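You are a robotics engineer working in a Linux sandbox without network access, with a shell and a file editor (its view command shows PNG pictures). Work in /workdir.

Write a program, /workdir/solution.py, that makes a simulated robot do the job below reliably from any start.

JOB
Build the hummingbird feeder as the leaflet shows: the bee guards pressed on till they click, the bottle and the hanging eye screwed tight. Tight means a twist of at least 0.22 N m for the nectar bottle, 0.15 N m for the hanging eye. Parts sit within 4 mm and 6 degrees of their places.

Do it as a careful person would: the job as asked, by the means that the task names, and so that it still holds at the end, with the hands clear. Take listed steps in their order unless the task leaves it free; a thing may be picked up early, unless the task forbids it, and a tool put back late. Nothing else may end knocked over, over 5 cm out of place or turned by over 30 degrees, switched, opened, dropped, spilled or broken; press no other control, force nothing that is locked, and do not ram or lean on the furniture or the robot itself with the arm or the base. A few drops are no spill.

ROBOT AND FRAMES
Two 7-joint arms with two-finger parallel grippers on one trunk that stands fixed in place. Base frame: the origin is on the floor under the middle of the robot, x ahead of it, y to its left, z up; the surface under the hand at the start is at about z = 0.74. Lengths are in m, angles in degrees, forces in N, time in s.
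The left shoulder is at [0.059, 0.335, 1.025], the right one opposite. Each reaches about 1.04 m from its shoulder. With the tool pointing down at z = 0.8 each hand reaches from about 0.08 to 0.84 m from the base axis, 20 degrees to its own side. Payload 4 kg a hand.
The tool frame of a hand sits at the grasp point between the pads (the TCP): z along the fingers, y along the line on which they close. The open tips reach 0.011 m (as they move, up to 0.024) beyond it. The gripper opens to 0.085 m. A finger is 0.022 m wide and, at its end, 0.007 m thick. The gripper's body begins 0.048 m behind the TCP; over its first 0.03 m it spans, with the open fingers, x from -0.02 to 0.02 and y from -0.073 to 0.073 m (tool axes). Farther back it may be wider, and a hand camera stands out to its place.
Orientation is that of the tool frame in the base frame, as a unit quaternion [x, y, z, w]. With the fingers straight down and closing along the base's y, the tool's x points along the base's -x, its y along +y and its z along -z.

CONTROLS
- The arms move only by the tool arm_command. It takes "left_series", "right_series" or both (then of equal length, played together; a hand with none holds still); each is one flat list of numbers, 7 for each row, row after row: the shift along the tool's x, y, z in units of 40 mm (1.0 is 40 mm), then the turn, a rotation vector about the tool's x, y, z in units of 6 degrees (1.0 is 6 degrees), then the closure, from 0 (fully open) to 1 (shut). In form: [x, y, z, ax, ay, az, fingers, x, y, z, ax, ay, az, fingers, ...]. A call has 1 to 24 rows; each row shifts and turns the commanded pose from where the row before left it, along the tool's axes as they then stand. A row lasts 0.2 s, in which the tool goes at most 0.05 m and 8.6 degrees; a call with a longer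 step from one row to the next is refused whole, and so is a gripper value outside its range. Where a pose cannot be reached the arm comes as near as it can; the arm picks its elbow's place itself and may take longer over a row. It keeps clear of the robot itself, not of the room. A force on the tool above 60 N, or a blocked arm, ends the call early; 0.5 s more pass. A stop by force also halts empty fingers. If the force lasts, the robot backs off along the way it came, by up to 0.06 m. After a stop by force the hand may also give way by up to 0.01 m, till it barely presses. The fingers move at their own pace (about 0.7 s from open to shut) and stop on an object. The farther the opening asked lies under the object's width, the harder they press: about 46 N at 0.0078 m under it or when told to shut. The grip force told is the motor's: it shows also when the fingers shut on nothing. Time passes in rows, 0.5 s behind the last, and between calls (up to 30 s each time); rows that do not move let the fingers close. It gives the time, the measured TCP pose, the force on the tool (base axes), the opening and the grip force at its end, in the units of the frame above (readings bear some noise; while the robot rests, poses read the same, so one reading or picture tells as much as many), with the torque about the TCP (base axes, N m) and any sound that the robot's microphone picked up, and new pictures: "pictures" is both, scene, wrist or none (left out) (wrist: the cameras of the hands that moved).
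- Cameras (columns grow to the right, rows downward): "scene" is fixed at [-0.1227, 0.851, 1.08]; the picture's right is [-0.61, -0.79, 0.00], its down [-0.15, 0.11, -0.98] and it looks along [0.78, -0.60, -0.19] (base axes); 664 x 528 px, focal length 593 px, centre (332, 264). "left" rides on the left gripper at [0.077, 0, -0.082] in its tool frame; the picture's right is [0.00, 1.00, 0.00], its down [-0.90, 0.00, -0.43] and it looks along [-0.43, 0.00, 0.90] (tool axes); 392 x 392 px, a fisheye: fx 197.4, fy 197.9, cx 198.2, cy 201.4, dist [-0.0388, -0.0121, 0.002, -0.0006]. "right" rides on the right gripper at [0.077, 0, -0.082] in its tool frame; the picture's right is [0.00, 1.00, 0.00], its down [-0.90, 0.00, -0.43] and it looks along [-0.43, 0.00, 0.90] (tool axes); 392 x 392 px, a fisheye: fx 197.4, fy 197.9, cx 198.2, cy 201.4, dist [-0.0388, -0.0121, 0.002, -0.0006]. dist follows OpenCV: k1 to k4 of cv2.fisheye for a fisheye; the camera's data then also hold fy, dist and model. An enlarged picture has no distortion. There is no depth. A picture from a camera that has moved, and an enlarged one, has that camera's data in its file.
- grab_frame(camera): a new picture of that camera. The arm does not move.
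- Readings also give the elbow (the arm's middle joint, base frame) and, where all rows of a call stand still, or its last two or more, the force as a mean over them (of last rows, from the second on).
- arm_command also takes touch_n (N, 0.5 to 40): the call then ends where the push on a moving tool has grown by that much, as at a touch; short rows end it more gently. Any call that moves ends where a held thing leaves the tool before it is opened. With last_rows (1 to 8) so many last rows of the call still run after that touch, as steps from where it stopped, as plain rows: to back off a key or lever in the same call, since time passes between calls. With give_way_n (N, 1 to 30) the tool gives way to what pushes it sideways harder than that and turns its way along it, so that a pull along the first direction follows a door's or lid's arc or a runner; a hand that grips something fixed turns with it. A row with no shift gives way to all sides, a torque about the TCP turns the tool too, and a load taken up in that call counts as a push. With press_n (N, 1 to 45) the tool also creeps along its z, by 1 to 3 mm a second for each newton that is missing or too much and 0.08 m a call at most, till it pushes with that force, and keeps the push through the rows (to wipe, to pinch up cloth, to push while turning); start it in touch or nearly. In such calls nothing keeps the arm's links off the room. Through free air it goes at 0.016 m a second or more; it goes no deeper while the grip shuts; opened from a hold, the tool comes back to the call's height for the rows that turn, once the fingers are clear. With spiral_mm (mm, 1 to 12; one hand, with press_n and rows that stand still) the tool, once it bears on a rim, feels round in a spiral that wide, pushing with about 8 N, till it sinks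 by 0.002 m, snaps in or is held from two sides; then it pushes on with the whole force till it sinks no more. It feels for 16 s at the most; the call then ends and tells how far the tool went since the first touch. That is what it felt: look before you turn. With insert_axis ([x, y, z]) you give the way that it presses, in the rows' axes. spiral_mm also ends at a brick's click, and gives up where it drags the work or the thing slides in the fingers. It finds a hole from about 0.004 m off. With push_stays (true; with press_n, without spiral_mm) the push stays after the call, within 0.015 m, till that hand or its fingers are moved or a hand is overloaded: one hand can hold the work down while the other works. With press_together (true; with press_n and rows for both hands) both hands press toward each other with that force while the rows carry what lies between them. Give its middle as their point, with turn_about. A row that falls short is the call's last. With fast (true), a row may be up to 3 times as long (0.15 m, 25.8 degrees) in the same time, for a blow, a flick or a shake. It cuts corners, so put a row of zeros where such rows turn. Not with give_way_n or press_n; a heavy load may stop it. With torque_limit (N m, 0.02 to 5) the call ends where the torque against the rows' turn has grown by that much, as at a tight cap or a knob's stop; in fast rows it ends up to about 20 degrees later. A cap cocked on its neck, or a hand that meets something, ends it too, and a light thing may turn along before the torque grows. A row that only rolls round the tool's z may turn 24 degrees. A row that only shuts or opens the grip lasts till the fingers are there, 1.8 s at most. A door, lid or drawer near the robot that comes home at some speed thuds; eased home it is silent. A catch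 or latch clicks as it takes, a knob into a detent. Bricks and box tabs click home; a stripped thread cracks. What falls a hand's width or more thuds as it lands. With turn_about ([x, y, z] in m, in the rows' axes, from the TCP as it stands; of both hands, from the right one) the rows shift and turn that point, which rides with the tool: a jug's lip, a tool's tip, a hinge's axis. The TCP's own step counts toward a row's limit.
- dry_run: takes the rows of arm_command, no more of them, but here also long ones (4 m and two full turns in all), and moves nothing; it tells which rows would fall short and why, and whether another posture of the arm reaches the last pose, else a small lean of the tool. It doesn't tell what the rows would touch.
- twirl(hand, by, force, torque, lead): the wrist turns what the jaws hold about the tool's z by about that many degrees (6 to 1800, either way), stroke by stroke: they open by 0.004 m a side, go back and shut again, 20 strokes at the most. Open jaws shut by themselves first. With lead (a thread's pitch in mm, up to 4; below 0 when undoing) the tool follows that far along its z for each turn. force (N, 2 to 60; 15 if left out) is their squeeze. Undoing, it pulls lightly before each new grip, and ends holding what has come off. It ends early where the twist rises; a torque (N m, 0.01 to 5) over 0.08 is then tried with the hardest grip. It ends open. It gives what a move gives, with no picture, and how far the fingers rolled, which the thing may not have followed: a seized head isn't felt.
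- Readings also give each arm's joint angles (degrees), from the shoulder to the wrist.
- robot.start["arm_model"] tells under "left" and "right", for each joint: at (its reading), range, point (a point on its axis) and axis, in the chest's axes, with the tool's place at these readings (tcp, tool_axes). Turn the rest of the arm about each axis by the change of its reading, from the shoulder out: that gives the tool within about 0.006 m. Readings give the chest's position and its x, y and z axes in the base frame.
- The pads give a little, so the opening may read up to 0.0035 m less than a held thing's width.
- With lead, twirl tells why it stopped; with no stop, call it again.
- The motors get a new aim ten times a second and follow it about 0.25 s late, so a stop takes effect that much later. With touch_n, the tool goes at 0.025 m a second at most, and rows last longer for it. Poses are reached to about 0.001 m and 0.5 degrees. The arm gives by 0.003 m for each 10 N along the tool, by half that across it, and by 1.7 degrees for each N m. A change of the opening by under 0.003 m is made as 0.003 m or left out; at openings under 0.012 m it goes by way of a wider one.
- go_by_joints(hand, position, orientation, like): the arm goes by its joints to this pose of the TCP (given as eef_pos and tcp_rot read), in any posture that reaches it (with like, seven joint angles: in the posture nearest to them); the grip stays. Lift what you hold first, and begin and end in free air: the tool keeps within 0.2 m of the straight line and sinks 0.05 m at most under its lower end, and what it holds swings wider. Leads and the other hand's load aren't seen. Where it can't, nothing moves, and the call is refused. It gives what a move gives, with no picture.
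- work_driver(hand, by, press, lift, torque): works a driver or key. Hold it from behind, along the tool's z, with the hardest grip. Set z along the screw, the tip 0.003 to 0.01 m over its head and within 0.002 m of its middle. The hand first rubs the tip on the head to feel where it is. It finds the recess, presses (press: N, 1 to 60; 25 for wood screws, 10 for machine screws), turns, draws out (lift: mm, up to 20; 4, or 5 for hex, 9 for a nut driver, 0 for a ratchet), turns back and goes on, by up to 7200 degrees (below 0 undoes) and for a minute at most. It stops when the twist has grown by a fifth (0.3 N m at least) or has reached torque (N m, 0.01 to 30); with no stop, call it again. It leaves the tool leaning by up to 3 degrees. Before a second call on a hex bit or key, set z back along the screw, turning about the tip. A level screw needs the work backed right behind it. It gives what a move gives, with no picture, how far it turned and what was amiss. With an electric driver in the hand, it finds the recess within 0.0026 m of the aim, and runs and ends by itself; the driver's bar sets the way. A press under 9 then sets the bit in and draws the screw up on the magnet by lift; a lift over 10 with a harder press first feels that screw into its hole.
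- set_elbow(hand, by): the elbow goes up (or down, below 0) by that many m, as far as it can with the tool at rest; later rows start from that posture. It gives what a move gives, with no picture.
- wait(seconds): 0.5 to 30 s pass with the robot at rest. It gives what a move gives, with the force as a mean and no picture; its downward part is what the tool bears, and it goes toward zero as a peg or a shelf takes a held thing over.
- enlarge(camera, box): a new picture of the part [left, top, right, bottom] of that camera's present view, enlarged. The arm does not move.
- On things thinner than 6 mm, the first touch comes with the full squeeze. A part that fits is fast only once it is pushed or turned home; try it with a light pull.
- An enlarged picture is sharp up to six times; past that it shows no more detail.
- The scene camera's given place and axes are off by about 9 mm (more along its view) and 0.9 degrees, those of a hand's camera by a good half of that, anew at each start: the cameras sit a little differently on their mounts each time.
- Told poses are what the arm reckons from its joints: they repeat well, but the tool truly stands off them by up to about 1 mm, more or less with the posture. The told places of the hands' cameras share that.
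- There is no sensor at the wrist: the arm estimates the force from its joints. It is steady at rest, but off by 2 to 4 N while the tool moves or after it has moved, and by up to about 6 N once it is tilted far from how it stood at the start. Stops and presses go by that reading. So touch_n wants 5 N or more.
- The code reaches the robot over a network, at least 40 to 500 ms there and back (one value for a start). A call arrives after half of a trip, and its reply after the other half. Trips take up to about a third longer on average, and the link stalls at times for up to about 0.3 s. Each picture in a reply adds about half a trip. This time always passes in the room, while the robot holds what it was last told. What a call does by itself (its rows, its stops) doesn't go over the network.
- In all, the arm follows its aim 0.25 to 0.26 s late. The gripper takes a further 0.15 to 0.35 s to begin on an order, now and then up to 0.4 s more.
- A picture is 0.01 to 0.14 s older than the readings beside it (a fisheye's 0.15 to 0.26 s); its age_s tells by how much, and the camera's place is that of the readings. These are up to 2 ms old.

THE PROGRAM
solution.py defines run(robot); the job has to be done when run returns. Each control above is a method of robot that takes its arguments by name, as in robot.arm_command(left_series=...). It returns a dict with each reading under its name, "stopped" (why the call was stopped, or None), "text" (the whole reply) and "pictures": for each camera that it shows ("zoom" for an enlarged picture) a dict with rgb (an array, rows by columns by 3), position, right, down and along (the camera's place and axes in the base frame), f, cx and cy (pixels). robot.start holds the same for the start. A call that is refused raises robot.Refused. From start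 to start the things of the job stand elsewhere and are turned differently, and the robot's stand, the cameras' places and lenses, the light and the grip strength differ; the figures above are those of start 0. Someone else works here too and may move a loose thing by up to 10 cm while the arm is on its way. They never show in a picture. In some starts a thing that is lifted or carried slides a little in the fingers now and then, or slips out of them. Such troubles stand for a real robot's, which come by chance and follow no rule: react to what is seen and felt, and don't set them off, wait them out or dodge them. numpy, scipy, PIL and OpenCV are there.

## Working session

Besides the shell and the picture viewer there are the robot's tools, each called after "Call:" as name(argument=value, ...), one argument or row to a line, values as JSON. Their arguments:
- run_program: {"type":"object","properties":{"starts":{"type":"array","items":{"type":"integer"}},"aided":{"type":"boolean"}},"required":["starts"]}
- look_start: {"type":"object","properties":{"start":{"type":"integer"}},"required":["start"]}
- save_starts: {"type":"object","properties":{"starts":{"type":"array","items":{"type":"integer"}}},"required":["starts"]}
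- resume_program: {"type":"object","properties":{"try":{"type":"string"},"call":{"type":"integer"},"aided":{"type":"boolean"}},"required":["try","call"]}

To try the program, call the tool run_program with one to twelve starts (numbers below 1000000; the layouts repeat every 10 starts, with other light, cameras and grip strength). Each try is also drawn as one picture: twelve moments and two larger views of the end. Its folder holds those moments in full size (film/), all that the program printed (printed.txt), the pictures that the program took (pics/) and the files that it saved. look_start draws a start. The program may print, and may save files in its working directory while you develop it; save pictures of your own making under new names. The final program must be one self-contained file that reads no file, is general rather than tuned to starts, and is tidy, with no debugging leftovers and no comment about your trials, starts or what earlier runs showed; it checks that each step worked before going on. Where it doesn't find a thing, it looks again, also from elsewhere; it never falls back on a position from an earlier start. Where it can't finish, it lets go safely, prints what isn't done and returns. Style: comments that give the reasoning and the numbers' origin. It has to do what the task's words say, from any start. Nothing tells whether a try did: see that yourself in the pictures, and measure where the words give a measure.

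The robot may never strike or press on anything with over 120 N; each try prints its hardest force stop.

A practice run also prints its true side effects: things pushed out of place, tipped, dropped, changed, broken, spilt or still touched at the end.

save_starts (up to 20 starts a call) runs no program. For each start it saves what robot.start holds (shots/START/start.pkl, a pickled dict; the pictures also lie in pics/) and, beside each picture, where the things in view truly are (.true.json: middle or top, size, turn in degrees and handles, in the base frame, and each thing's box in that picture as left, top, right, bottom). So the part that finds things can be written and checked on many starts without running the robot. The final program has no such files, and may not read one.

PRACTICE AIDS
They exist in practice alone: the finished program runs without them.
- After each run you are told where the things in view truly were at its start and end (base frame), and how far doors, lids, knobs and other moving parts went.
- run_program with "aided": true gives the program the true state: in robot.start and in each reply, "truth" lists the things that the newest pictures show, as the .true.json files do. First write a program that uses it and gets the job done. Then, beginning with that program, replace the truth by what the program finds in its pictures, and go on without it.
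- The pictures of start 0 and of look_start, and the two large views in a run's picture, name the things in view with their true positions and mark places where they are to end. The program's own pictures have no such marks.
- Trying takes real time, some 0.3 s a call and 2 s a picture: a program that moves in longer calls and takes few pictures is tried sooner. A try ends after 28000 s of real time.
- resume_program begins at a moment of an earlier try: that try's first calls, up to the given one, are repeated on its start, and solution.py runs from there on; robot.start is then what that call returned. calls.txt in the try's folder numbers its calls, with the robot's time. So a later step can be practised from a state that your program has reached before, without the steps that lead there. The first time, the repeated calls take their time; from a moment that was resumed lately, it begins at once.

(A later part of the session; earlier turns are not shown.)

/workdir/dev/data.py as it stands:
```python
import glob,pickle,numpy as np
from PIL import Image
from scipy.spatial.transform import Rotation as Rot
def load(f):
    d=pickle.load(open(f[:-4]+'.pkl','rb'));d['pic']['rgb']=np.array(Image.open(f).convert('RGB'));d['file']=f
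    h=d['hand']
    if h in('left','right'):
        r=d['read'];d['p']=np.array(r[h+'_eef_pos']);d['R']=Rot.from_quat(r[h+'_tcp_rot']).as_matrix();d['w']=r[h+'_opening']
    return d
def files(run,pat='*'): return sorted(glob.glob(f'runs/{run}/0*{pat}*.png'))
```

```bash
cd /workdir; cat src/6_plan.py
```

```text
# ---------------------------------------------------------------- planning

HOVER = 0.06   # from this far over a grasp, the camera sees the part between the open fingers


@dataclass
class Grasp:
    arm: Arm
    part: Part
    grip: Grip
    tool: Pose
    cost: float
    style: int = 0       # grasps of one style and tilt differ only by a turn about the part's axis
    goal: Pose = None    # where the part goes from there ...
    seat: Pose = None    # ... and, if that is on the feeder, the same in the base's frame

    @cached_property
    def hold(self):
        return self.tool.inverse() @ self.part.pose

    @property
    def tilt(self):
        return round(float(np.degrees(np.arctan2(self.tool.R[2, 0], -self.tool.R[2, 2]))))


def pads_at(contact, side, tilt, depth, width):
    """The tool's pose that centres the pads on the contact point, with their lowest corner so far under it."""
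    R, slope, sign = aim(side, tilt), np.tan(np.radians(max(abs(tilt), 0.01))), np.copysign(1, tilt)
    # At the height of the contact a pad, 22 mm wide, reaches this far behind and ahead of its corner.
    behind = depth * slope
    ahead = min(depth / slope, 0.022 * np.hypot(1, slope) - behind)
    corner = contact - UP * depth - level(side) * sign * (ahead - behind) / 2
    return Pose(corner + R @ [0.011 * sign, 0, -fingertip(width)], R)


def withdrawn(tool, kind):
    """Where the fingers are clear of that kind of part: straight up, or back along themselves if they lie flat."""
    return tool + (UP * 0.04 if tool.lean > 140 else -tool.axis * (0.035 + kind.shape.radius / 2))


class Planner:
    """Chooses grasps, places and ways that the arms can reach and that keep clear of everything."""

    def __init__(self, room, fitter, helper):
        self.room, self.fitter, self.helper = room, fitter, helper   # the fitter is the arm that mounts the parts
        self.random, self.doubt = np.random.default_rng(0), 0

    def whim(self):
        """A random cost that grows with each failure, so that the next try goes about it differently."""
        return min(0.3 * self.doubt, 1.2) * self.random.random()

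    def crowding(self, *parts):
        """A function that tells the cost of how near the hand comes to things other than these parts."""
        tiers = [(cost, self.room.relief(margin, self.room.others(*parts)))
                 for margin, cost in ((0.012, 0), (0.005, 0.25), (0.0025, 1))]

        def cost(opening, *tools):
            points = np.vstack([tool(hand_points(opening)) for tool in tools])
            return next((cost for cost, relief in tiers if self.room.headroom(relief, points) > 0), np.inf)
        return cost

    def route(self, arm, end):
        """Poses that lead straight up, in an arch over everything on the way, and straight down to the end."""
        poses, cloud = arm.between(arm.goal, end), arm.cloud()
        # The margin exceeds half the step between the poses. The floor clears a lying bottle that was not seen.
        relief = np.maximum(self.room.relief(0.028, self.room.others(arm.load)), TABLE + 0.046)
        heights = np.array([pose.p[2] + max(0, 0.014 - self.room.headroom(relief, pose(cloud))) for pose in poses])
        for _ in range(len(poses) ** 2):
            heights[1:-1] = np.maximum(heights[1:-1], (heights[:-2] + heights[2:]) / 2)
        poses = [Pose(pose.p * FLAT + UP * height, pose.R) for pose, height in zip(poses, heights)]
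        return poses + [end] * int(heights[-1] > end.p[2] + MM)

    def raised(self, arm, pose):
        """The pose, raised as far as needed to keep the hand well clear."""
        relief = self.room.relief(0.03, self.room.others(arm.load))
        return pose + UP * max(0, 0.02 - self.room.headroom(relief, pose(arm.cloud())))

    def vantage(self, arm, point, distance):
        """An easy pose from which to look down on the point."""
        poses = [self.raised(arm, arm.viewpoint(point, arm.heading(point) + side, tilt, distance))
                 for side in (0, -40, 40) for tilt in (25, 5, 45)]
        return min(poses, key=lambda pose: arm.strain(pose) + self.whim())

    def grasps(self, arm, part, more_tilts):
        pose, floor = part.pose, part.floor
        if pose.lean < 20:
            grip = part.kind.upright
            sides, tilts = pose.yaw + grip.first + np.arange(0, 360, grip.step), grip.tilts + more_tilts
        else:
            # The fingers close across the axis and lean so that they end up leaning as much the other way.
            grip, tilts = part.kind.lying, (45, 57, 35, 20, 0, -15, -30)
            sides = azimuth(pose.axis) + np.arange(0, 360, 180 if pose.lean < 170 else 30)
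        for k, side in enumerate(sides):
            # A ring is taken by its left and right wall in turn, which keeps the perch's spokes out of the way.
            contact = pose(UP * grip.at * MM) - (-1) ** k * grip.aside * MM * level(side - 90)
            for rank, tilt in enumerate(tilts):
                tool = pads_at(contact, side, tilt, min(grip.depth * MM, contact[2] - floor - MM), grip.width * MM)
                elsewhere = not arm.goal.near(tool + UP * HOVER, 0.02, 10)
                cost = 0.15 * rank + arm.strain(tool, tool + UP * (HOVER + 0.01)) + elsewhere * (0.4 + self.whim())
                if cost < np.inf:
                    yield Grasp(arm, part, grip, tool, cost, k % 2)

    def choose(self, arms, parts, onward, more_tilts=()):
        """The best grasp of one of these parts, counting the cost of the best goal that onward() gives for it."""
        options = [grasp for arm in arms for part in parts for grasp in self.grasps(arm, part, more_tilts)]
        crowding = {part: self.crowding(part) for part in parts}
        own = {part: self.room.relief(0.003, [part]) for part in parts}
        best, ahead = None, {}
        for grasp in sorted(options, key=lambda grasp: grasp.cost):
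            if best and grasp.cost > best.cost:
                break
            points = hand_points(grasp.grip.wide)
            if self.room.headroom(own[grasp.part], grasp.tool(points[points[:, 2] < -0.047])) < 0:
                continue
            grasp.cost += crowding[grasp.part](grasp.grip.wide, grasp.tool)
            style = (grasp.arm, grasp.tilt, grasp.style)
            if grasp.cost < np.inf and style not in ahead:
                ahead[style] = onward(grasp, crowding[grasp.part])
            grasp.cost += ahead.get(style, 0)
            if grasp.cost < (best.cost if best else np.inf):
                best = grasp
        return best if best and onward(best, crowding[best.part]) < np.inf else None

    def next_move(self, parts):
        """Takes one of the parts to the feeder, or else to where that can be done. Some failures ask for the latter."""
        upright = [part for part in parts if part.pose.lean < 20]
        return self.choose([self.fitter], upright, self.onto_feeder) or self.relocation(parts)

    def relocation(self, parts):
        """Takes one of the parts to a free place, with either hand and leaning far out if need be."""
        for part in sorted(parts, key=lambda part: apart(part.middle, self.fitter.shoulder) + 0.3 * self.whim()):
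            grasp = self.choose([self.fitter, self.helper], [part], self.onto_table, (32, 45, 55))
            if grasp:
                return grasp
        return None

    def in_place(self, parts):
        return self.choose([self.fitter], parts, lambda grasp, crowding: 0)

    def berth(self, distance=0.64):
        """Where the feeder stands once it is drawn to within that distance of the fitter's shoulder."""
        place = self.room.one(BASE_KIND).pose.p
        return place - level(self.fitter.heading(place)) * max(0, apart(place, self.fitter.shoulder) - distance)

    def off_berth(self, points):
        """How far the points lie outside the ring, where the feeder stands or is to stand."""
        places = np.linspace(self.room.one(BASE_KIND).pose.p, self.berth(), 4)
        return np.linalg.norm((points[:, None] - places) * FLAT, axis=-1).min(axis=1) - RING_RADIUS

    def in_berth(self, part):
        # The bottle can be taken from one direction only, and then wants room for a finger.
        return part.floor < TABLE + 0.005 and self.off_berth(part.points).min() < (0.03 if part.kind is BOTTLE_KIND else 0.01)

    def free_seats(self, kind):
        """The places on the base that still want a part of that kind."""
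        places = [POST_CIRCLE * level(72 * k) for k in range(5)] if kind.count == 5 else [np.zeros(3)]
        return [Pose(place + UP * kind.fitting.seat * MM) for place in places
                if all(apart(place, part.seat.p) > 0.02 for part in self.room.mounted(kind))]

    def onto_feeder(self, grasp, crowding):
        """Gives the grasp its best seat, and tells the cost of that."""
        arm, kind, base = grasp.arm, grasp.part.kind, self.room.one(BASE_KIND).pose
        fitting, best = kind.fitting, np.inf
        low, high = (UP * (height - fitting.seat) * MM for height in (fitting.entered - 4, fitting.clear + 10))
        for place in self.free_seats(kind):
            # Spokes go in line with the posts, and a petal points outward; the other parts may face any way.
            for turn in range(0, 360, 72 if kind.shape.period == 72 else 15):
                seat = Pose(place.p, spin(UP * turn))
                tool = base @ seat @ grasp.hold.inverse()
                cost = arm.strain(tool + low, tool + high) + self.whim()
                if cost < best:
                    cost += crowding(fitting.release, tool + low)
                if cost < best:
                    best, grasp.seat, grasp.goal = cost, seat, base @ seat
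        return best

    def spots(self, arm, part):
        """The best free places on the table for that part to stand, each with its cost."""
        room, radius = self.room, np.linalg.norm(part.kind.shape.corners * FLAT, axis=1).max()
        places = room.grid(12).reshape(-1, 3)
        gap, edge = (cv2.distanceTransform(np.uint8(mask), cv2.DIST_L2, 5)[room.cells(places)] * room.CELL - radius
                     for mask in (room.relief(0, room.others(part)) < TABLE + MM, room.top))
        from_fitter, from_arm, from_part = (np.linalg.norm((places - point) * FLAT, axis=1)
                                            for point in (self.fitter.shoulder, arm.shoulder, part.middle))
        # With its fingers straight down a hand reaches 0.66 m from its shoulder; tilting them adds to that.
        reach = 0.66 + Arm.HAND * np.sin(np.radians(part.kind.upright.tilts[0]))
        good = (gap > 0.015) & (edge > 0.04) & (self.off_berth(places) > radius + 0.04) & (from_fitter < reach)
        cost = (np.abs(from_fitter - 0.56) / 0.25 + ramp(from_arm, 0.6, 0.85) + from_part / 0.6
                + ramp(-gap, -0.07, -0.015) + ramp(-edge, -0.11, -0.04))
        return sorted(zip(cost[good], places[good]), key=lambda entry: entry[0])[:16]

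    def onto_table(self, grasp, crowding):
        """Gives the grasp a goal on the table from which the fitter can go on, and tells the cost of that."""
        arm, part, best = grasp.arm, grasp.part, np.inf
        shape, axis = part.kind.shape, part.pose.axis
        lean = np.degrees(np.arctan2(-axis @ level(grasp.tool.yaw), axis[2]))
        lean = np.copysign(180, grasp.tilt) if abs(lean) > 170 else lean
        # A part on its head is righted in two goes. One that cannot be righted is laid so that it can be.
        ways = [(0, lean if abs(lean) < 110 else np.copysign(100, lean))] + [(4, 0)] * int(20 < abs(lean) < 170)
        near = self.room.relief(0.01, self.room.others(part))
        for place_cost, place in self.spots(arm, part):
            for (way_cost, righting), side in product(ways, range(0, 360, 20)):
                R = aim(side, grasp.tilt - righting) @ grasp.hold.R
                goal = shape.lying_as(R, place, TABLE)
                tool, cost = goal @ grasp.hold.inverse(), place_cost + way_cost + self.whim()
                if cost < best:
                    cost += arm.strain(tool, tool + UP * HOVER, withdrawn(tool, part.kind))
                if cost < best and goal.lean > 20:
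                    cost += self.fitter.strain(Pose(place + UP * HOVER, aim(azimuth(-goal.axis), 50)))
                if cost < best:
                    cost += crowding(grasp.grip.wide, tool, withdrawn(tool, part.kind))
                if cost < best and self.room.headroom(near, goal(shape.corners)) > -MM:
                    best, grasp.seat, grasp.goal = cost, None, goal
        return best

    def anchor(self, arm, kind):
        """The best grasp of a mounted part of that kind by which to hold the whole feeder."""
        grip, centre, options = kind.anchor, self.room.one(BASE_KIND).pose.p, []
        for part in self.room.mounted(kind):
            contact, crowding = part.pose(UP * grip.at * MM), self.crowding(part)
            sides = [azimuth(centre - contact)] if kind.count > 1 else arm.heading(centre) + np.arange(-60, 61, 12)
            for side, (rank, tilt) in product(sides, enumerate(grip.tilts)):
                tool = pads_at(contact, side, tilt, grip.depth * MM, grip.width * MM)
                tools = (tool, withdrawn(tool, kind))
                cost = (0.5 * rank + abs(nearest(side - arm.heading(centre), 0)) / 90 + arm.strain(*tools)
                        + crowding(grip.wide, *tools) + self.whim())
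                options.append(Grasp(arm, part, grip, tool, cost))
        best = min(options, key=lambda grasp: grasp.cost)
        return best if best.cost < np.inf else None
```

```bash
cd /workdir; head -c 29000 src/7_job.py
```

```text
# ---------------------------------------------------------------- handling

class Hands:
    """Finding, taking and putting down. The left hand mounts; the right one fetches from afar and holds."""
    # Four enlargements that together cover the table in front of a hand, in fisheye pixels.
    TILES = [(79, 116, 208, 253), (93, 43, 207, 134), (188, 116, 318, 253), (190, 43, 304, 134)]

    def __init__(self, robot):
        self.link, self.room = Link(robot), Room()
        self.left, self.right = Arm(self.link, 'left'), Arm(self.link, 'right')
        self.plan = Planner(self.room, self.left, self.right)

    @property
    def base(self):
        return self.room.one(BASE_KIND)

    def go(self, arm, end):
        if arm.goal.near(end, 0.015, 12):
            if not arm.goal.near(end, 0.0025, 2):
                arm.glide(end)
            return
        way = self.plan.route(arm, end)
        if not arm.reaches(way):
            # A stop in free air, with the elbow up and the wrist unwound, opens most ways.
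            hub = Pose(np.array([0.46, 0.33 * arm.side, 1.05]), aim(0, 10))
            ways = [self.plan.route(arm, hub)] + [[arm.goal + UP * rise] for rise in (0.25, 0.15, 0.08)]
            way = next(filter(arm.reaches, ways), None)
            if way:
                arm.glide(*way)
                arm.jump(hub)
            way = self.plan.route(arm, end)
            if not arm.reaches(way):
                raise Trouble(f'the {arm.name} hand finds no way')
        arm.glide(*way)

    def park(self, arm):
        self.go(arm, Pose(np.array([0.4, 0.56 * arm.side, 1.0]), aim(20 * arm.side)))

    def travel(self, arm, end):
        """Goes there once the other hand, unless it holds something, is out of the way."""
        other = self.right if arm is self.left else self.left
        if other.grasp is None:
            self.park(other)
        self.go(arm, end)

    def scan(self, arm):
        return [arm.picture(box) for box in self.TILES] + [arm.picture()]

    def take_in(self, views):
        for view in views:
            self.room.chart(view)
        for view in sorted(views, key=lambda view: view.lens is not None):   # the sharp ones first
            self.room.notice(view)

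    def survey(self):
        """Maps the table and corrects the places of both hand cameras."""
        self.room.forget()
        self.left.jump(lookout(0.5, 0.42))
        self.right.jump(lookout(0.5, -0.2))
        views = {arm: self.scan(arm) for arm in (self.left, self.right)}
        self.take_in(views[self.left] + views[self.right])
        self.calibrate(self.right)
        self.travel(self.left, lookout(0.5, 0.14))
        views[self.left] += self.scan(self.left)
        self.take_in(views[self.left][-5:])
        self.calibrate(self.left)
        self.room.forget()
        for arm, seen in views.items():
            for view in seen:
                view.mount(arm.mount)
        self.take_in(views[self.left] + views[self.right])
        self.find(BASE_KIND)
        self.base.seat = Pose(np.zeros(3))

    def calibrate(self, arm):
        """Sees one flat part from near and far and from opposite sides; only the true mount makes them agree."""
        marks = [part for part in self.room.loose(FLOWER_KIND) + self.room.loose(GASKET_KIND) if part.pose.lean < 20]
        marks.sort(key=lambda part: abs(apart(part.middle, arm.shoulder) - 0.5) + 0.08 * (part.kind is GASKET_KIND))
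        for mark in marks:
            shape, heading = mark.kind.shape, arm.heading(mark.middle)
            poses = [self.plan.raised(arm, arm.viewpoint(mark.middle + aside * level(heading), heading + side, 0, far))
                     for side, far, aside in ((-90, 0.27, 0.05), (-90, 0.15, 0), (90, 0.15, 0), (90, 0.27, -0.07))]
            if arm.strain(*poses) == np.inf:
                continue
            views = [arm.look(mark.middle, 0.06)]
            for pose in poses:
                self.go(arm, pose)
                views.append(arm.look(mark.middle, 0.04))
            fits = [fit(view, shape, mark.pose, 0.022, range(0, 72, 12) if shape.period else (0,)) for view in views]
            fits, mount = [found for found in fits if found.support > 0.45], arm.mount
            if len(fits) < 4:
                self.room.notice(arm.picture())
                continue
            pose = fits[-1].pose
            for _ in range(3):
                mount, pose, miss = calibrate([found.edges for found in fits], pose, mount)
                fits = [fit(found.edges.view, shape, pose, 0.003) for found in fits]
                fits = [found for found in fits if found.support > 0.4]
                if len(fits) < 4:
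                    break
            if len(fits) >= 4 and miss < 1.5:
                arm.mount = mount
                return
        raise Trouble(f'the {arm.name} camera could not be checked')

    def find(self, kind):
        """The loose parts of that kind. If none is known, both hands look over the table from ever new places."""
        for x, y in product((0.52, 0.63), (0.14, 0.45, -0.15, -0.4)):
            if self.room.loose(kind):
                break
            arm = self.left if y > 0 else self.right
            self.travel(arm, lookout(x, y + 0.08 * self.plan.whim()))
            self.take_in(self.scan(arm))
        parts = self.room.loose(kind)
        if not parts:
            raise Trouble(f'no {kind.name} is to be seen')
        return [part for part in parts if part.floor > TABLE + 0.005] or parts   # first what lies on the feeder

    def overlook(self, point):
        """Looks at that place and round it from higher up."""
        arm = self.left if apart(point, self.left.shoulder) < apart(point, self.right.shoulder) + 0.2 else self.right
        self.travel(arm, self.plan.vantage(arm, point, 0.3))
        if apart(point, self.base.pose.p) < 0.2:
            self.track(arm)
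        self.room.notice(arm.look(point, 0.14))
        self.room.notice(arm.picture())

    def locate(self, arm, reach=0.012):
        """Finds the feeder in a new picture, by its ring once that is on, and tells whether it did."""
        guide = (self.room.mounted(RING_KIND) or [self.base])[0]
        view = arm.look(guide.middle, guide.kind.shape.radius + reach)
        if arm.load:
            view.hide(arm.load.kind.shape, arm.pose @ arm.hold)
        for part in self.room.mounted(BOTTLE_KIND, MOAT_KIND):
            view.hidden |= view.paint(part.kind.shape.pieces, part.pose, 2)
        found = fit(view, guide.kind.shape, guide.pose, reach, range(-36, 36, 6))
        if found.support < 0.45 or found.seen < 40:
            return False
        self.room.move_base(found.pose @ guide.seat.inverse())
        return True

    def track(self, arm):
        """Finds the feeder from where the hand is, or else from higher up and as far off as it may have been moved."""
        if not self.locate(arm):
            self.go(arm, self.plan.vantage(arm, self.base.middle, 0.3))
            self.locate(arm, 0.11)
            if not self.locate(arm, 0.02):
                raise Trouble('the feeder is not where it was')

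    def confirm(self, arm, part):
        """Measures the part from close by, and notes whatever else has changed round it."""
        kind = part.kind
        if part.floor > TABLE + 0.005:
            self.track(arm)
        self.room.notice(arm.picture())
        if part in self.room.parts:
            view = arm.look(part.middle, kind.shape.radius + 0.015)
            if part.seat is not None:
                found = fit(view, kind.face(part.pose), part.pose, 0.004, range(-90, 90, 15))
            else:
                # A long part that lies half under the hand could be taken the wrong way round afresh.
                known = fit(view, kind.shape, part.pose, 0.01) if kind.leans[0] and part.pose.lean > 20 else Fit(None)
                found = identify(view, kind, view.project(part.middle), part.floor, 0.012, known)
            if found.support > 0.4:
                part.pose, part.sharpness = found.pose, view.scale(part.middle)
                return
            if part.seat is None:
                self.room.parts.remove(part)
        raise Trouble(f'the {kind.name} is not where it was seen')

    def take(self, parts, decide):
        """Takes one of the parts as decide() plans it, before and after a close look. Gives the grasp, or None."""
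        grasp = decide(parts)
        for _ in range(4):
            if grasp is None:
                return None
            arm, part, planned = grasp.arm, grasp.part, grasp.tool
            arm.asked = grasp.grip.wide * MM
            self.travel(arm, planned + UP * HOVER)
            self.confirm(arm, part)
            grasp = decide([part])
            if grasp and grasp.arm is arm and grasp.tool.near(planned, 0.012, 12):
                self.close(grasp, grasp.tool + UP * HOVER)
                arm.load, arm.hold = part, arm.pose.inverse() @ part.pose
                arm.hold.p[1] = grasp.hold.p[1]   # the fingers centre it
                return grasp
        raise Trouble(f'the {part.kind.name} looks different each time')

    def close(self, grasp, start):
        """Feels its way from the start to the grasp and shuts the fingers."""
        arm, name = grasp.arm, grasp.part.kind.name
        arm.asked = grasp.grip.wide * MM
        self.travel(arm, start)
        if abs(arm.opening - arm.asked) > 0.004:
            arm.grip(arm.asked)
        arm.grasp = grasp
        if not arm.feel(grasp.tool, 0.003):
            raise Trouble(f'the fingers met something on their way to the {name}')
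        arm.grip(grasp.grip.tight * MM)
        if not arm.holds(grasp.grip):
            raise Trouble(f'the fingers missed the {name}')

    def let_go(self, arm):
        """Opens the fingers and draws them back."""
        grip, part = arm.grasp.grip, arm.grasp.part
        on_feeder = part.seat is not None and grip is part.kind.upright
        arm.relax()
        arm.load = None
        arm.grip((part.kind.fitting.release if on_feeder else grip.wide) * MM)
        arm.grasp = None
        arm.glide(withdrawn(arm.goal, part.kind))

    def set_down(self, grasp):
        arm, part = grasp.arm, grasp.part
        tool = grasp.goal @ arm.hold.inverse()
        self.travel(arm, tool + UP * 0.015)
        arm.feel(tool + -UP * 0.004, 0.007, 0.004)
        lean = min(part.kind.leans, key=lambda lean: abs(lean - grasp.goal.lean))
        yaw = azimuth(grasp.goal.axis) if lean else grasp.goal.yaw
        part.pose, part.sharpness = part.kind.shape.resting(grasp.goal(part.kind.shape.middle), TABLE, lean, yaw), 0
        self.let_go(arm)

    def free(self, arm):
        """Gets the hand empty and clear, whatever it was doing. A loose part goes back on the table."""
        part = arm.load
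        if part and part.seat is None:
            if not arm.holds(arm.grasp.grip):
                self.room.parts.remove(part)   # it fell, and has to be found anew
                arm.load = None
            else:
                part.pose = arm.pose @ arm.hold
                grasp = Grasp(arm, part, arm.grasp.grip, arm.pose, 0)
                if self.plan.onto_table(grasp, self.plan.crowding(part)) < np.inf:
                    return self.set_down(grasp)
                arm.feel(arm.goal + -UP * (part.floor - TABLE + 0.005), np.inf)
                part.pose = arm.pose @ arm.hold
        if arm.grasp:
            self.let_go(arm)

    def recover(self):
        """Frees both hands and looks at the place where the step went wrong."""
        busy = min((self.left, self.right), key=lambda arm: (arm.grasp is None, arm.pose.p[2]))
        place = busy.pose.p * FLAT + UP * TABLE
        for arm in (self.right, self.left):
            for _ in range(4):
                with suppress(Trouble):
                    self.free(arm)
                    break
        if self.left.grasp is None and self.right.grasp is None and self.room.mounted(BASE_KIND):
            with suppress(Trouble):
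                self.overlook(place)


def lookout(x, y):
    return Pose(np.array([x, y, 1.04]), aim(0, 25))


# --------------------------------------------------------------------- job

@dataclass(frozen=True)
class Thread:
    pitch: float
    angle: float     # from the first touch to the seat
    twist: float     # N m aimed at
    steps: tuple     # degrees between two readings, far from that twist and near it
    anchor: Kind     # the part by which the other hand holds the feeder


# The arm's torque readings scatter by 0.1 N m, so both twists lie that much twice over above what is asked.
# Held by a guard the feeder gives some 70 degrees for each N m; held by the bottle it is far stiffer.
THREADS = {BOTTLE_KIND: Thread(0.003, 720, 0.5, (5, 2), GUARD_KIND),
           EYE_KIND: Thread(0.001, 1440, 0.38, (1.5, 0.5), BOTTLE_KIND)}


class Job(Hands):
    PATIENCE = 9   # failures in a row before it gives up
    NUDGES = [(0, 0), (0, 0), (1.3, 0), (-1.3, 0), (0, 1.3), (0, -1.3)]   # mm, for a part that stands on the rim

    def build(self):
        """Works through the leaflet, and gives the kinds of part that are not done."""
        steps = [(BASE_KIND, self.begin), (RING_KIND, self.fit_ring), (GASKET_KIND, self.fit_gasket),
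                 (FLOWER_KIND, self.fit_flower), (GUARD_KIND, self.fit_guard), (BOTTLE_KIND, self.fit_bottle),
                 (MOAT_KIND, self.fit_moat), (EYE_KIND, self.fit_eye)]
        for index, (kind, step) in enumerate(steps):
            while sum(part.done for part in self.room.mounted(kind)) < kind.count:
                try:
                    step()
                    self.plan.doubt = 0
                except Trouble as trouble:
                    print(f'{kind.name}: {trouble}')
                    self.plan.doubt += 1
                    self.recover()
                    if self.plan.doubt >= self.PATIENCE or self.left.grasp or self.right.grasp:
                        return [kind for kind, _ in steps[index:]]
        return []

    def begin(self):
        self.survey()
        self.base.done = True

    def relocate(self, parts):
        """Moves one of these parts to a free place on the table."""
        grasp = self.take(parts, self.plan.relocation)
        if grasp is None:
            raise Trouble('a part that is in the way cannot be moved')
        self.set_down(grasp)

    def fetch(self, kind):
        """Gets a part of that kind into the left hand, upright and fit for a seat, and gives the grasp."""
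        for _ in range(6):
            parts = self.find(kind)
            grasp = self.take(parts, self.plan.next_move)
            if grasp is None:   # they are hemmed in
                self.relocate([other for other in self.room.loose() for part in parts if other not in parts
                               and apart(other.middle, part.middle) < other.kind.shape.radius + 0.1])
            elif grasp.seat is None:
                self.set_down(grasp)
            else:
                return grasp
        raise Trouble('it cannot be brought to the feeder')

    def make_room(self):
        """Clears the table where the feeder stands and where it is to stand, as far out as its ring."""
        for _ in range(8):
            parts = [part for part in self.room.loose() if part.kind is not RING_KIND and self.plan.in_berth(part)]
            if not parts:
                return
            self.relocate(parts)

    def draw_near(self, limit):
        """Slides the feeder to within that distance of the left shoulder, where the upright hand reaches over it."""
        arm = self.left
        if apart(self.base.pose.p, arm.shoulder) < limit:
            return
        self.make_room()
        self.travel(arm, self.plan.vantage(arm, self.base.middle, 0.22))
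        self.track(arm)
        self.hold_feeder(arm, BOTTLE_KIND if self.room.mounted(BOTTLE_KIND) else BASE_KIND)
        shift = self.plan.berth(limit - 0.008) - self.base.pose.p
        arm.glide(arm.goal + shift, step=0.008)
        self.room.move_base(self.base.pose + shift)
        self.let_go(arm)
        self.track(arm)

    def hold_feeder(self, arm, kind):
        grasp = self.plan.anchor(arm, kind)
        if grasp is None:
            raise Trouble(f'the {arm.name} hand cannot get hold of the feeder')
        self.close(grasp, withdrawn(grasp.tool, kind))

    def line_up(self, grasp):
        """Holds the part just short of its seat, measures both in one picture and gives the seat's pose."""
        arm, kind = grasp.arm, grasp.part.kind
        fitting = kind.fitting
        for _ in range(3):
            goal = self.base.pose @ grasp.seat
            tool = goal @ arm.hold.inverse() + UP * (fitting.clear - fitting.seat) * MM
            start = tool + -level(tool.yaw) * fitting.short * MM
            self.travel(arm, start)
            self.track(arm)
            if not (self.base.pose @ grasp.seat).near(goal, 0.008, 8):
                self.plan.onto_feeder(grasp, self.plan.crowding(grasp.part))
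            elif arm.goal.near(start, 0.01, 10):
                break
        else:
            raise Trouble('the feeder does not stay in its place')
        held, guess = arm.pose @ arm.hold, Pose(self.base.pose(grasp.seat.p * FLAT), self.base.pose.R)
        shape = kind.face(held)
        ends = held(shape.middle), guess(fitting.spigot.middle)
        view = arm.look(sum(ends) / 2, np.linalg.norm(ends[0] - ends[1]) / 2 + shape.radius + 0.005)
        # The wide ring may droop in the fingers; the other parts keep the height and lean at which they were taken.
        spread = [0.005, 0.005, 0.003, 3, 3, 3] if kind is RING_KIND else None
        found = fit(view, shape, held, 0.003 if kind is EYE_KIND else 0.006, spread=spread)
        if found.support < 0.35 or not arm.holds(grasp.grip):
            raise Trouble('it has slid in the fingers')
        arm.hold = arm.pose.inverse() @ found.pose
        view.hide(kind.shape, found.pose)
        spigot = fit(view, fitting.spigot, guess, 0.005 if fitting.spigot is STUD else 0.0035)
        pose = spigot.pose if spigot.support > 0.35 else guess
        return pose @ Pose(grasp.seat.p * UP, grasp.seat.R)

    def insert(self, arm, goal, fitting):
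        """Lowers the part onto that seat, and tells whether it went on."""
        def at(height):
            return goal.p * FLAT + UP * (TABLE + height * MM)

        arm.glide(*(Pose(at(height), goal.R) @ arm.hold.inverse() for height in (fitting.clear, fitting.top + 5)),
                  step=0.02)
        # A joint that reverses sticks for a moment and throws the hand off by up to 1 mm, so it is set right on the way.
        for height in (fitting.top + 3, fitting.top + 1.5):
            arm.glide(arm.goal + (at(height) - arm.pose(arm.hold.p)))
        end = arm.goal + -UP * (arm.pose(arm.hold.p) - at(fitting.entered - 10))[2]
        return arm.feel(end, 0.01, fitting.pace * MM)

    def put_on(self, kind):
        """Fetches a part and sets it on its seat. The left hand still holds it."""
        grasp = self.fetch(kind)
        arm, part = grasp.arm, grasp.part
        for nudge in self.NUDGES:
            goal = self.line_up(grasp) + aim(arm.goal.yaw) @ [*nudge, 0] * MM
            self.link.sounds = ''
            if self.insert(arm, goal, kind.fitting):
                part.seat, part.pose = grasp.seat, self.base.pose @ grasp.seat
                return part
            arm.glide(arm.goal + UP * 0.01)
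        raise Trouble('it does not go on')

    def check(self, part):
        """Looks whether the part sits in its place. If not, it counts as loose again."""
        arm, kind = self.left, part.kind
        self.track(arm)
        view = arm.look(part.middle, kind.shape.radius + 0.012)
        found = fit(view, kind.shape, part.pose, 0.005, range(-36, 36, 6) if kind.shape.period else (0,))
        if found.support > 0.35 and found.pose.near(part.pose, 0.004, 4):
            part.done = True
            return
        part.seat, part.sharpness = None, 0
        if found.support > 0.35:
            part.pose = found.pose
        raise Trouble('it does not sit right')

    def press(self, arm, limit):
        """Pushes down, giving way sideways, until something clicks or the push reaches the limit in N."""
        for depth in [0.01] + [0.004] * 12:
            force = arm.read('wrist_force')
            if 'snap' in self.link.sounds or force[2] > limit:
                break
            arm.push(force * FLAT * 0.3 * MM * (force[2] > 10) - UP * depth)
        arm.relax()
        return 'snap' in self.link.sounds

    def touch_down(self, point, opening):
        """Brings the left fingertips, that far apart, down on what lies at the point; tells the height they stop at."""
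        arm = self.left
        tools = [pads_at(point + UP * 0.003, arm.heading(point), tilt, 0.003, opening) for tilt in (0, 10, 20, 30)]
        tool = next((tool for tool in tools if arm.strain(tool, tool + UP * 0.04) < 0.8), tools[-1])
        arm.asked = opening
        self.travel(arm, tool + UP * 0.025)
        arm.grip(opening)
        arm.feel(tool + -UP * 0.004, 0.007)
        return arm.pose.p[2] - tool.p[2]

    def fit_ring(self):
        ring = self.room.one(RING_KIND)
        if ring is None or ring.seat is None:
            self.make_room()
            ring = self.put_on(RING_KIND)
            self.let_go(self.left)
        # From now on the ring shows where the feeder is, so its place on the base is measured with care.
        self.travel(self.left, self.plan.vantage(self.left, self.base.middle, 0.22))
        self.track(self.left)
        view = self.left.look(self.base.middle, RING_RADIUS + 0.005)
        rim, posts = fit(view, RING, ring.pose, 0.004), fit(view, POSTS, self.base.pose, 0.004, range(-36, 36, 3))
        if min(rim.support, posts.support) < 0.35:
            raise Trouble('the ring and the posts are not seen clearly')
        self.base.pose, ring.pose, ring.seat = posts.pose, rim.pose, posts.pose.inverse() @ rim.pose
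        if abs(nearest(ring.seat.yaw, 0, 72)) > 3.5:
            ring.seat = None
            raise Trouble('its spokes are not in line with the posts')
        ring.done = True

    def fit_gasket(self):
        if not self.room.mounted(GASKET_KIND):
            self.draw_near(0.65)
            self.put_on(GASKET_KIND)
            self.let_go(self.left)
        # It was let go at the top of the neck and may have caught on the thread; fingers astride the neck push it home.
        gasket = self.room.one(GASKET_KIND)
        self.track(self.left)
        if self.touch_down(gasket.pose(UP * 0.006), 0.033) > 0.003:
            self.press(self.left, 15)
        self.left.glide(self.left.goal + UP * 0.05)
        self.check(gasket)

    def fit_flower(self):
        flower = next((part for part in self.room.mounted(FLOWER_KIND) if not part.done), None)
        if flower is None:
            flower = self.put_on(FLOWER_KIND)
            self.let_go(self.left)
        self.check(flower)

    def fit_guard(self):
        arm = self.left
        guard = next((part for part in self.room.mounted(GUARD_KIND) if not part.done), None)
        if guard is None:
            guard = self.put_on(GUARD_KIND)
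            guard.done = self.press(arm, 44)   # more would slide it through the fingers
            self.let_go(arm)
        if not guard.done:
            self.travel(arm, self.plan.vantage(arm, guard.middle, 0.18))
            self.check(guard)
            guard.done, self.link.sounds = False, ''
            self.touch_down(guard.pose(UP * 0.016), 0)
            guard.done = self.press(arm, 50)   # the arm stops itself at 60 N
            arm.glide(arm.goal + UP * 0.03)
        if not guard.done:
            raise Trouble('it does not click')

    def fit_moat(self):
        if not self.room.mounted(MOAT_KIND):
            self.put_on(MOAT_KIND)
            self.let_go(self.left)
        self.check(self.room.one(MOAT_KIND))

    def fit_bottle(self):
        self.screw_on(BOTTLE_KIND)

    def fit_eye(self):
        self.screw_on(EYE_KIND)

    def screw_on(self, kind):
        self.draw_near(0.666)
        if not self.room.mounted(kind):
            self.put_on(kind)
        elif not self.take(self.room.mounted(kind), self.plan.in_place):
            raise Trouble('it cannot be taken hold of again')
        part = self.left.load
        self.run_down(part)
        self.hold_feeder(self.right, THREADS[kind].anchor)
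        self.tighten(part)
        height = (self.left.pose(self.left.hold.p)[2] - TABLE) / MM
        part.done = height < kind.fitting.seat + 3
        part.seat = Pose(part.seat.p, self.base.pose.R.T @ spin(UP * (self.left.pose @ self.left.hold).yaw))
        self.room.move_base(self.base.pose)
        self.let_go(self.left)
        self.let_go(self.right)
        if not part.done:
            raise Trouble('it is tight, but not down on its seat')

    def regrip(self, part):
        """Takes a new hold half a turn back, and bears on the thread with a few N."""
        arm = self.left
        arm.push(UP * (arm.pose.p - arm.goal.p)[2])
        held = arm.pose @ arm.hold
        arm.grip(part.kind.fitting.release * MM)
        arm.roll(-180)
        arm.grip(0)
        if not arm.holds(arm.grasp.grip):
            raise Trouble('the fingers missed it')
        arm.hold = arm.pose.inverse() @ held
        arm.push(-UP * 0.003)

    def run_down(self, part):
        """Screws the part on with one hand until it seats, which shows by the light feeder turning along."""
        arm, thread = self.left, THREADS[part.kind]
        arm.push(-UP * 0.003)
        while part.wound < thread.angle - 61:
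            if arm.twist > 70:
                self.regrip(part)
            by = min(thread.angle - 60 - part.wound, 100 - arm.twist)
            arm.roll(by, thread.pitch)
            part.wound += by
        # The rest goes slowly: a jerk would turn the loose ring and flowers on the base.
        self.locate(arm)
        for _ in range(18):
            if arm.twist > 80:
                self.regrip(part)
            before = self.base.pose.yaw
            arm.roll(30, thread.pitch, 6)
            part.wound += 30
            if self.locate(arm) and nearest(self.base.pose.yaw - before, 0, 72) < -8:
                if arm.twist > 50:
                    self.regrip(part)
                    self.locate(arm)
                return
        raise Trouble('its thread does not take')

    def tighten(self, part):
        """Turns on in small steps, against the right hand, until both arms feel the twist."""
        arm, holder, thread = self.left, self.right, THREADS[part.kind]

        def borne():
            lever = holder.pose.p - arm.pose.p
            return -holder.read('torque')[2] - np.cross(lever, holder.read('wrist_force'))[2]

        zero, twists, turned = borne(), [(0, 0)] * 4, 0
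        while turned < 150:
            if arm.twist > 140:
                self.regrip(part)
            step = thread.steps[int(np.mean(twists[-2:]) > 0.6 * thread.twist)]
            arm.roll(step, thread.pitch)
            turned += step
            twists.append((arm.read('torque')[2], borne() - zero))
            turning, holding = np.mean(twists[-4:], axis=0)
            if turning > thread.twist and (holding > 0.7 * thread.twist or turning > 1.5 * thread.twist):
                return
        raise Trouble('it does not get tight')


def run(robot):
    job = Job(robot)
    undone = job.build()
    for arm in (job.right, job.left):
        with suppress(Trouble):
            job.park(arm)
    print('Not done: ' + ', '.join(kind.name for kind in undone) if undone else 'The feeder is built.')
```

```bash
cd /workdir; ls; ls dev runs; ls runs/011_start41 | head -50; cat dev/vt.py; cat truth.py; grep -rh "heard" runs/*/*.txt | sort | uniq -c | sort -rn | head
```

```text
bak
dev
mont.py
pics
runs
shots
solution.py
src
start0
truth.py
dev:
core0.py
data.py
exp1.py
exp2.py
exp3.py
exp4.py
exp5.py
exp6.py
exp7.py
explib.py
explib2.py
explib3.py
lg.py
lg2.py
mounts2.pkl
mounts3.pkl
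probe1.py
probe2.py
shapefit.py
t_cal.py
t_cal2.py
t_det.py
t_det2.py
t_fl.py
t_sh.py
t_sh2.py
vt.py

runs:
002_start6
003_start0
004_start2
004_start3
004_start7
004_start8
005_start0
005_start1
005_start7
005_start9
006_start0
006_start10
006_start20
007_start0
007_start10
007_start20
007_start30
008_start0
008_start10
008_start20
008_start30
009_start0
009_start10
009_start20
009_start30
010_start0
010_start10
010_start20
010_start30
011_start40
011_start41
011_start42
011_start43
011_start44
011_start45
011_start46
011_start47
011_start48
011_start49
001_sv_fish.pkl
001_sv_fish.png
002_sv_tile.pkl
002_sv_tile.png
003_sv_tile.pkl
003_sv_tile.png
004_sv_tile.pkl
004_sv_tile.png
005_sv_tile.pkl
005_sv_tile.png
006_cal.pkl
006_cal.png
007_cal.pkl
007_cal.png
008_cal.pkl
008_cal.png
009_cal.pkl
009_cal.png
010_cal.pkl
010_cal.png
011_top ant moat.pkl
011_top ant moat.png
012_wide ant moat.pkl
012_wide ant moat.png
013_top bee guard.pkl
013_top bee guard.png
014_wide bee guard.pkl
014_wide bee guard.png
015_sv_fish.pkl
015_sv_fish.png
016_sv_tile.pkl
016_sv_tile.png
017_sv_tile.pkl
017_sv_tile.png
018_sv_tile.pkl
018_sv_tile.png
019_sv_tile.pkl
019_sv_tile.png
020_sv_fish.pkl
020_sv_fish.png
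021_sv_tile.pkl
021_sv_tile.png
022_sv_tile.pkl
022_sv_tile.png
023_sv_tile.pkl
023_sv_tile.png
024_sv_tile.pkl
024_sv_tile.png
025_cal.pkl
025_cal.png
import sys;sys.path.insert(0,'/workdir/dev')
from data import *
exec(''.join(open(f).read() for f in sorted(glob.glob('/workdir/src/[1234]_*.py'))))
import time
def mkview(f,mount=np.zeros(6)):
    d=load(f);v=View(d['pic'],Pose(d['p'],d['R']),d['w'],np.array(mount));v.d=d;return v
def truthof(v,name):
    T=[t for t in v.d['truth'] if t['name']==name]
    return min(T,key=lambda t:np.linalg.norm(v.project(np.array(t['centre']))-196))
def draw(v,items,k=2,text=''):
    im=cv2.resize(v.picture['rgb'],None,fx=k,fy=k,interpolation=cv2.INTER_CUBIC)
    hid=cv2.resize(v.hidden,None,fx=k,fy=k,interpolation=cv2.INTER_NEAREST)
    cs,_=cv2.findContours(hid,cv2.RETR_LIST,cv2.CHAIN_APPROX_NONE);cv2.drawContours(im,cs,-1,(255,0,255),1)
    for shape,pose in items:
        for c in outline(v,shape,pose,3.0):
            for u in c.pixels: cv2.circle(im,tuple(int(x) for x in (u+0.5)*k*16-8),12,(0,255,255) if c.colour!='shade' else (0,120,255),-1,cv2.LINE_AA,4)
    cv2.putText(im,text,(4,18),0,0.3*k,(255,255,255),1)
    return im
def sheet(ims,cols,out='/tmp/m1.png',w=None):
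    if w: ims=[cv2.resize(i,(w,w),interpolation=cv2.INTER_AREA) for i in ims]
    ims=list(ims)
    while len(ims)%cols: ims.append(np.zeros_like(ims[0]))
    Image.fromarray(np.vstack([np.hstack(ims[i:i+cols]) for i in range(0,len(ims),cols)])).save(out)
import json,pickle,numpy as np
def things(i):
    T={}
    for c in ['scene','left','right']:
        for t in json.load(open(f'shots/{i}/pics/000_{c}.true.json'))['things']:
            T[(t['name'],tuple(t['centre']))]=t
    return [T[k] for k in sorted(T)]
      1 [42.6] push l p=[0.6754,0.1559,0.812] e=[-0.2,-0.2,0.9] [0.0,-0.2,0.0] F=[0.2,-0.1,2.6] T=[0.07,0.39,-0.12] w=0.0152 gf=41.5 q7=-16.5  ['heard: snap']
      1 [318.8] top press l p=[0.7597,0.1864,0.8243] e=[0.0,0.0,0.0] [0.0,0.0,0.0] F=[-1.1,1.1,4.1] T=[-0.25,0.09,0.16] w=0.0 gf=26.1 q7=29.6 stopped in row 9 (left hand): the force on the tool changed by as much as was asked; the commanded pose now lies on the row's line, as far along as the tool got ['heard: snap', "stopped in row 9 (left hand): the force on the tool changed by as much as was asked; the commanded pose now lies on the row's line, as far along as the tool got"]
      1 [299.0] top press l p=[0.7039,0.1772,0.8241] e=[0.0,0.0,0.0] [0.0,0.0,0.0] F=[-2.2,2.1,3.6] T=[-0.18,-0.1,-0.03] w=0.0 gf=29.6 q7=-7.2 stopped in row 9 (left hand): the force on the tool changed by as much as was asked; the commanded pose now lies on the row's line, as far along as the tool got ['heard: snap', "stopped in row 9 (left hand): the force on the tool changed by as much as was asked; the commanded pose now lies on the row's line, as far along as the tool got"]
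      1 [255.6] push l p=[0.7112,0.164,0.8101] e=[1.5,0.0,19.6] [-0.3,-0.5,-0.0] F=[-8.7,2.9,23.8] T=[-0.08,0.09,0.22] w=0.0151 gf=36.0 q7=22.0  ['heard: snap']
      1 [218.8] push l p=[0.7102,0.2502,0.8112] e=[2.2,0.1,18.3] [-0.2,-0.6,-0.0] F=[-8.6,1.4,27.4] T=[-0.06,0.16,-0.05] w=0.0151 gf=38.3 q7=7.7  ['heard: snap']
      1 [212.7] back l p=[0.7174,0.2548,0.9476] e=[-0.2,-0.1,-1.3] [0.1,0.0,0.0] F=[0.9,-0.5,1.6] T=[0.1,0.21,0.16] w=0.042 gf=0.1 q7=-4.5  ['heard: thud, thud']
      1 [209.2] grip l p=[0.7174,0.2547,0.9486] e=[-0.2,-0.2,-0.3] [0.1,0.1,-0.1] F=[-1.6,0.3,-0.3] T=[-0.04,-0.2,0.08] w=0.042 gf=0.1 q7=143.5  ['heard: thud']
      1 [200.3] push l p=[0.5807,0.2236,0.8106] e=[1.9,-0.7,13.6] [0.1,-1.0,-0.2] F=[-4.8,2.6,22.9] T=[-0.28,0.01,-0.06] w=0.0152 gf=32.1 q7=-34.2  ['heard: snap']
      1 [128.0] back l p=[0.5507,0.398,0.9011] e=[-0.5,0.4,-0.1] [-0.3,0.6,0.4] F=[1.1,1.1,3.0] T=[-0.69,0.19,0.14] w=0.0505 gf=0.1 q7=44.5  ['heard: thud']
```

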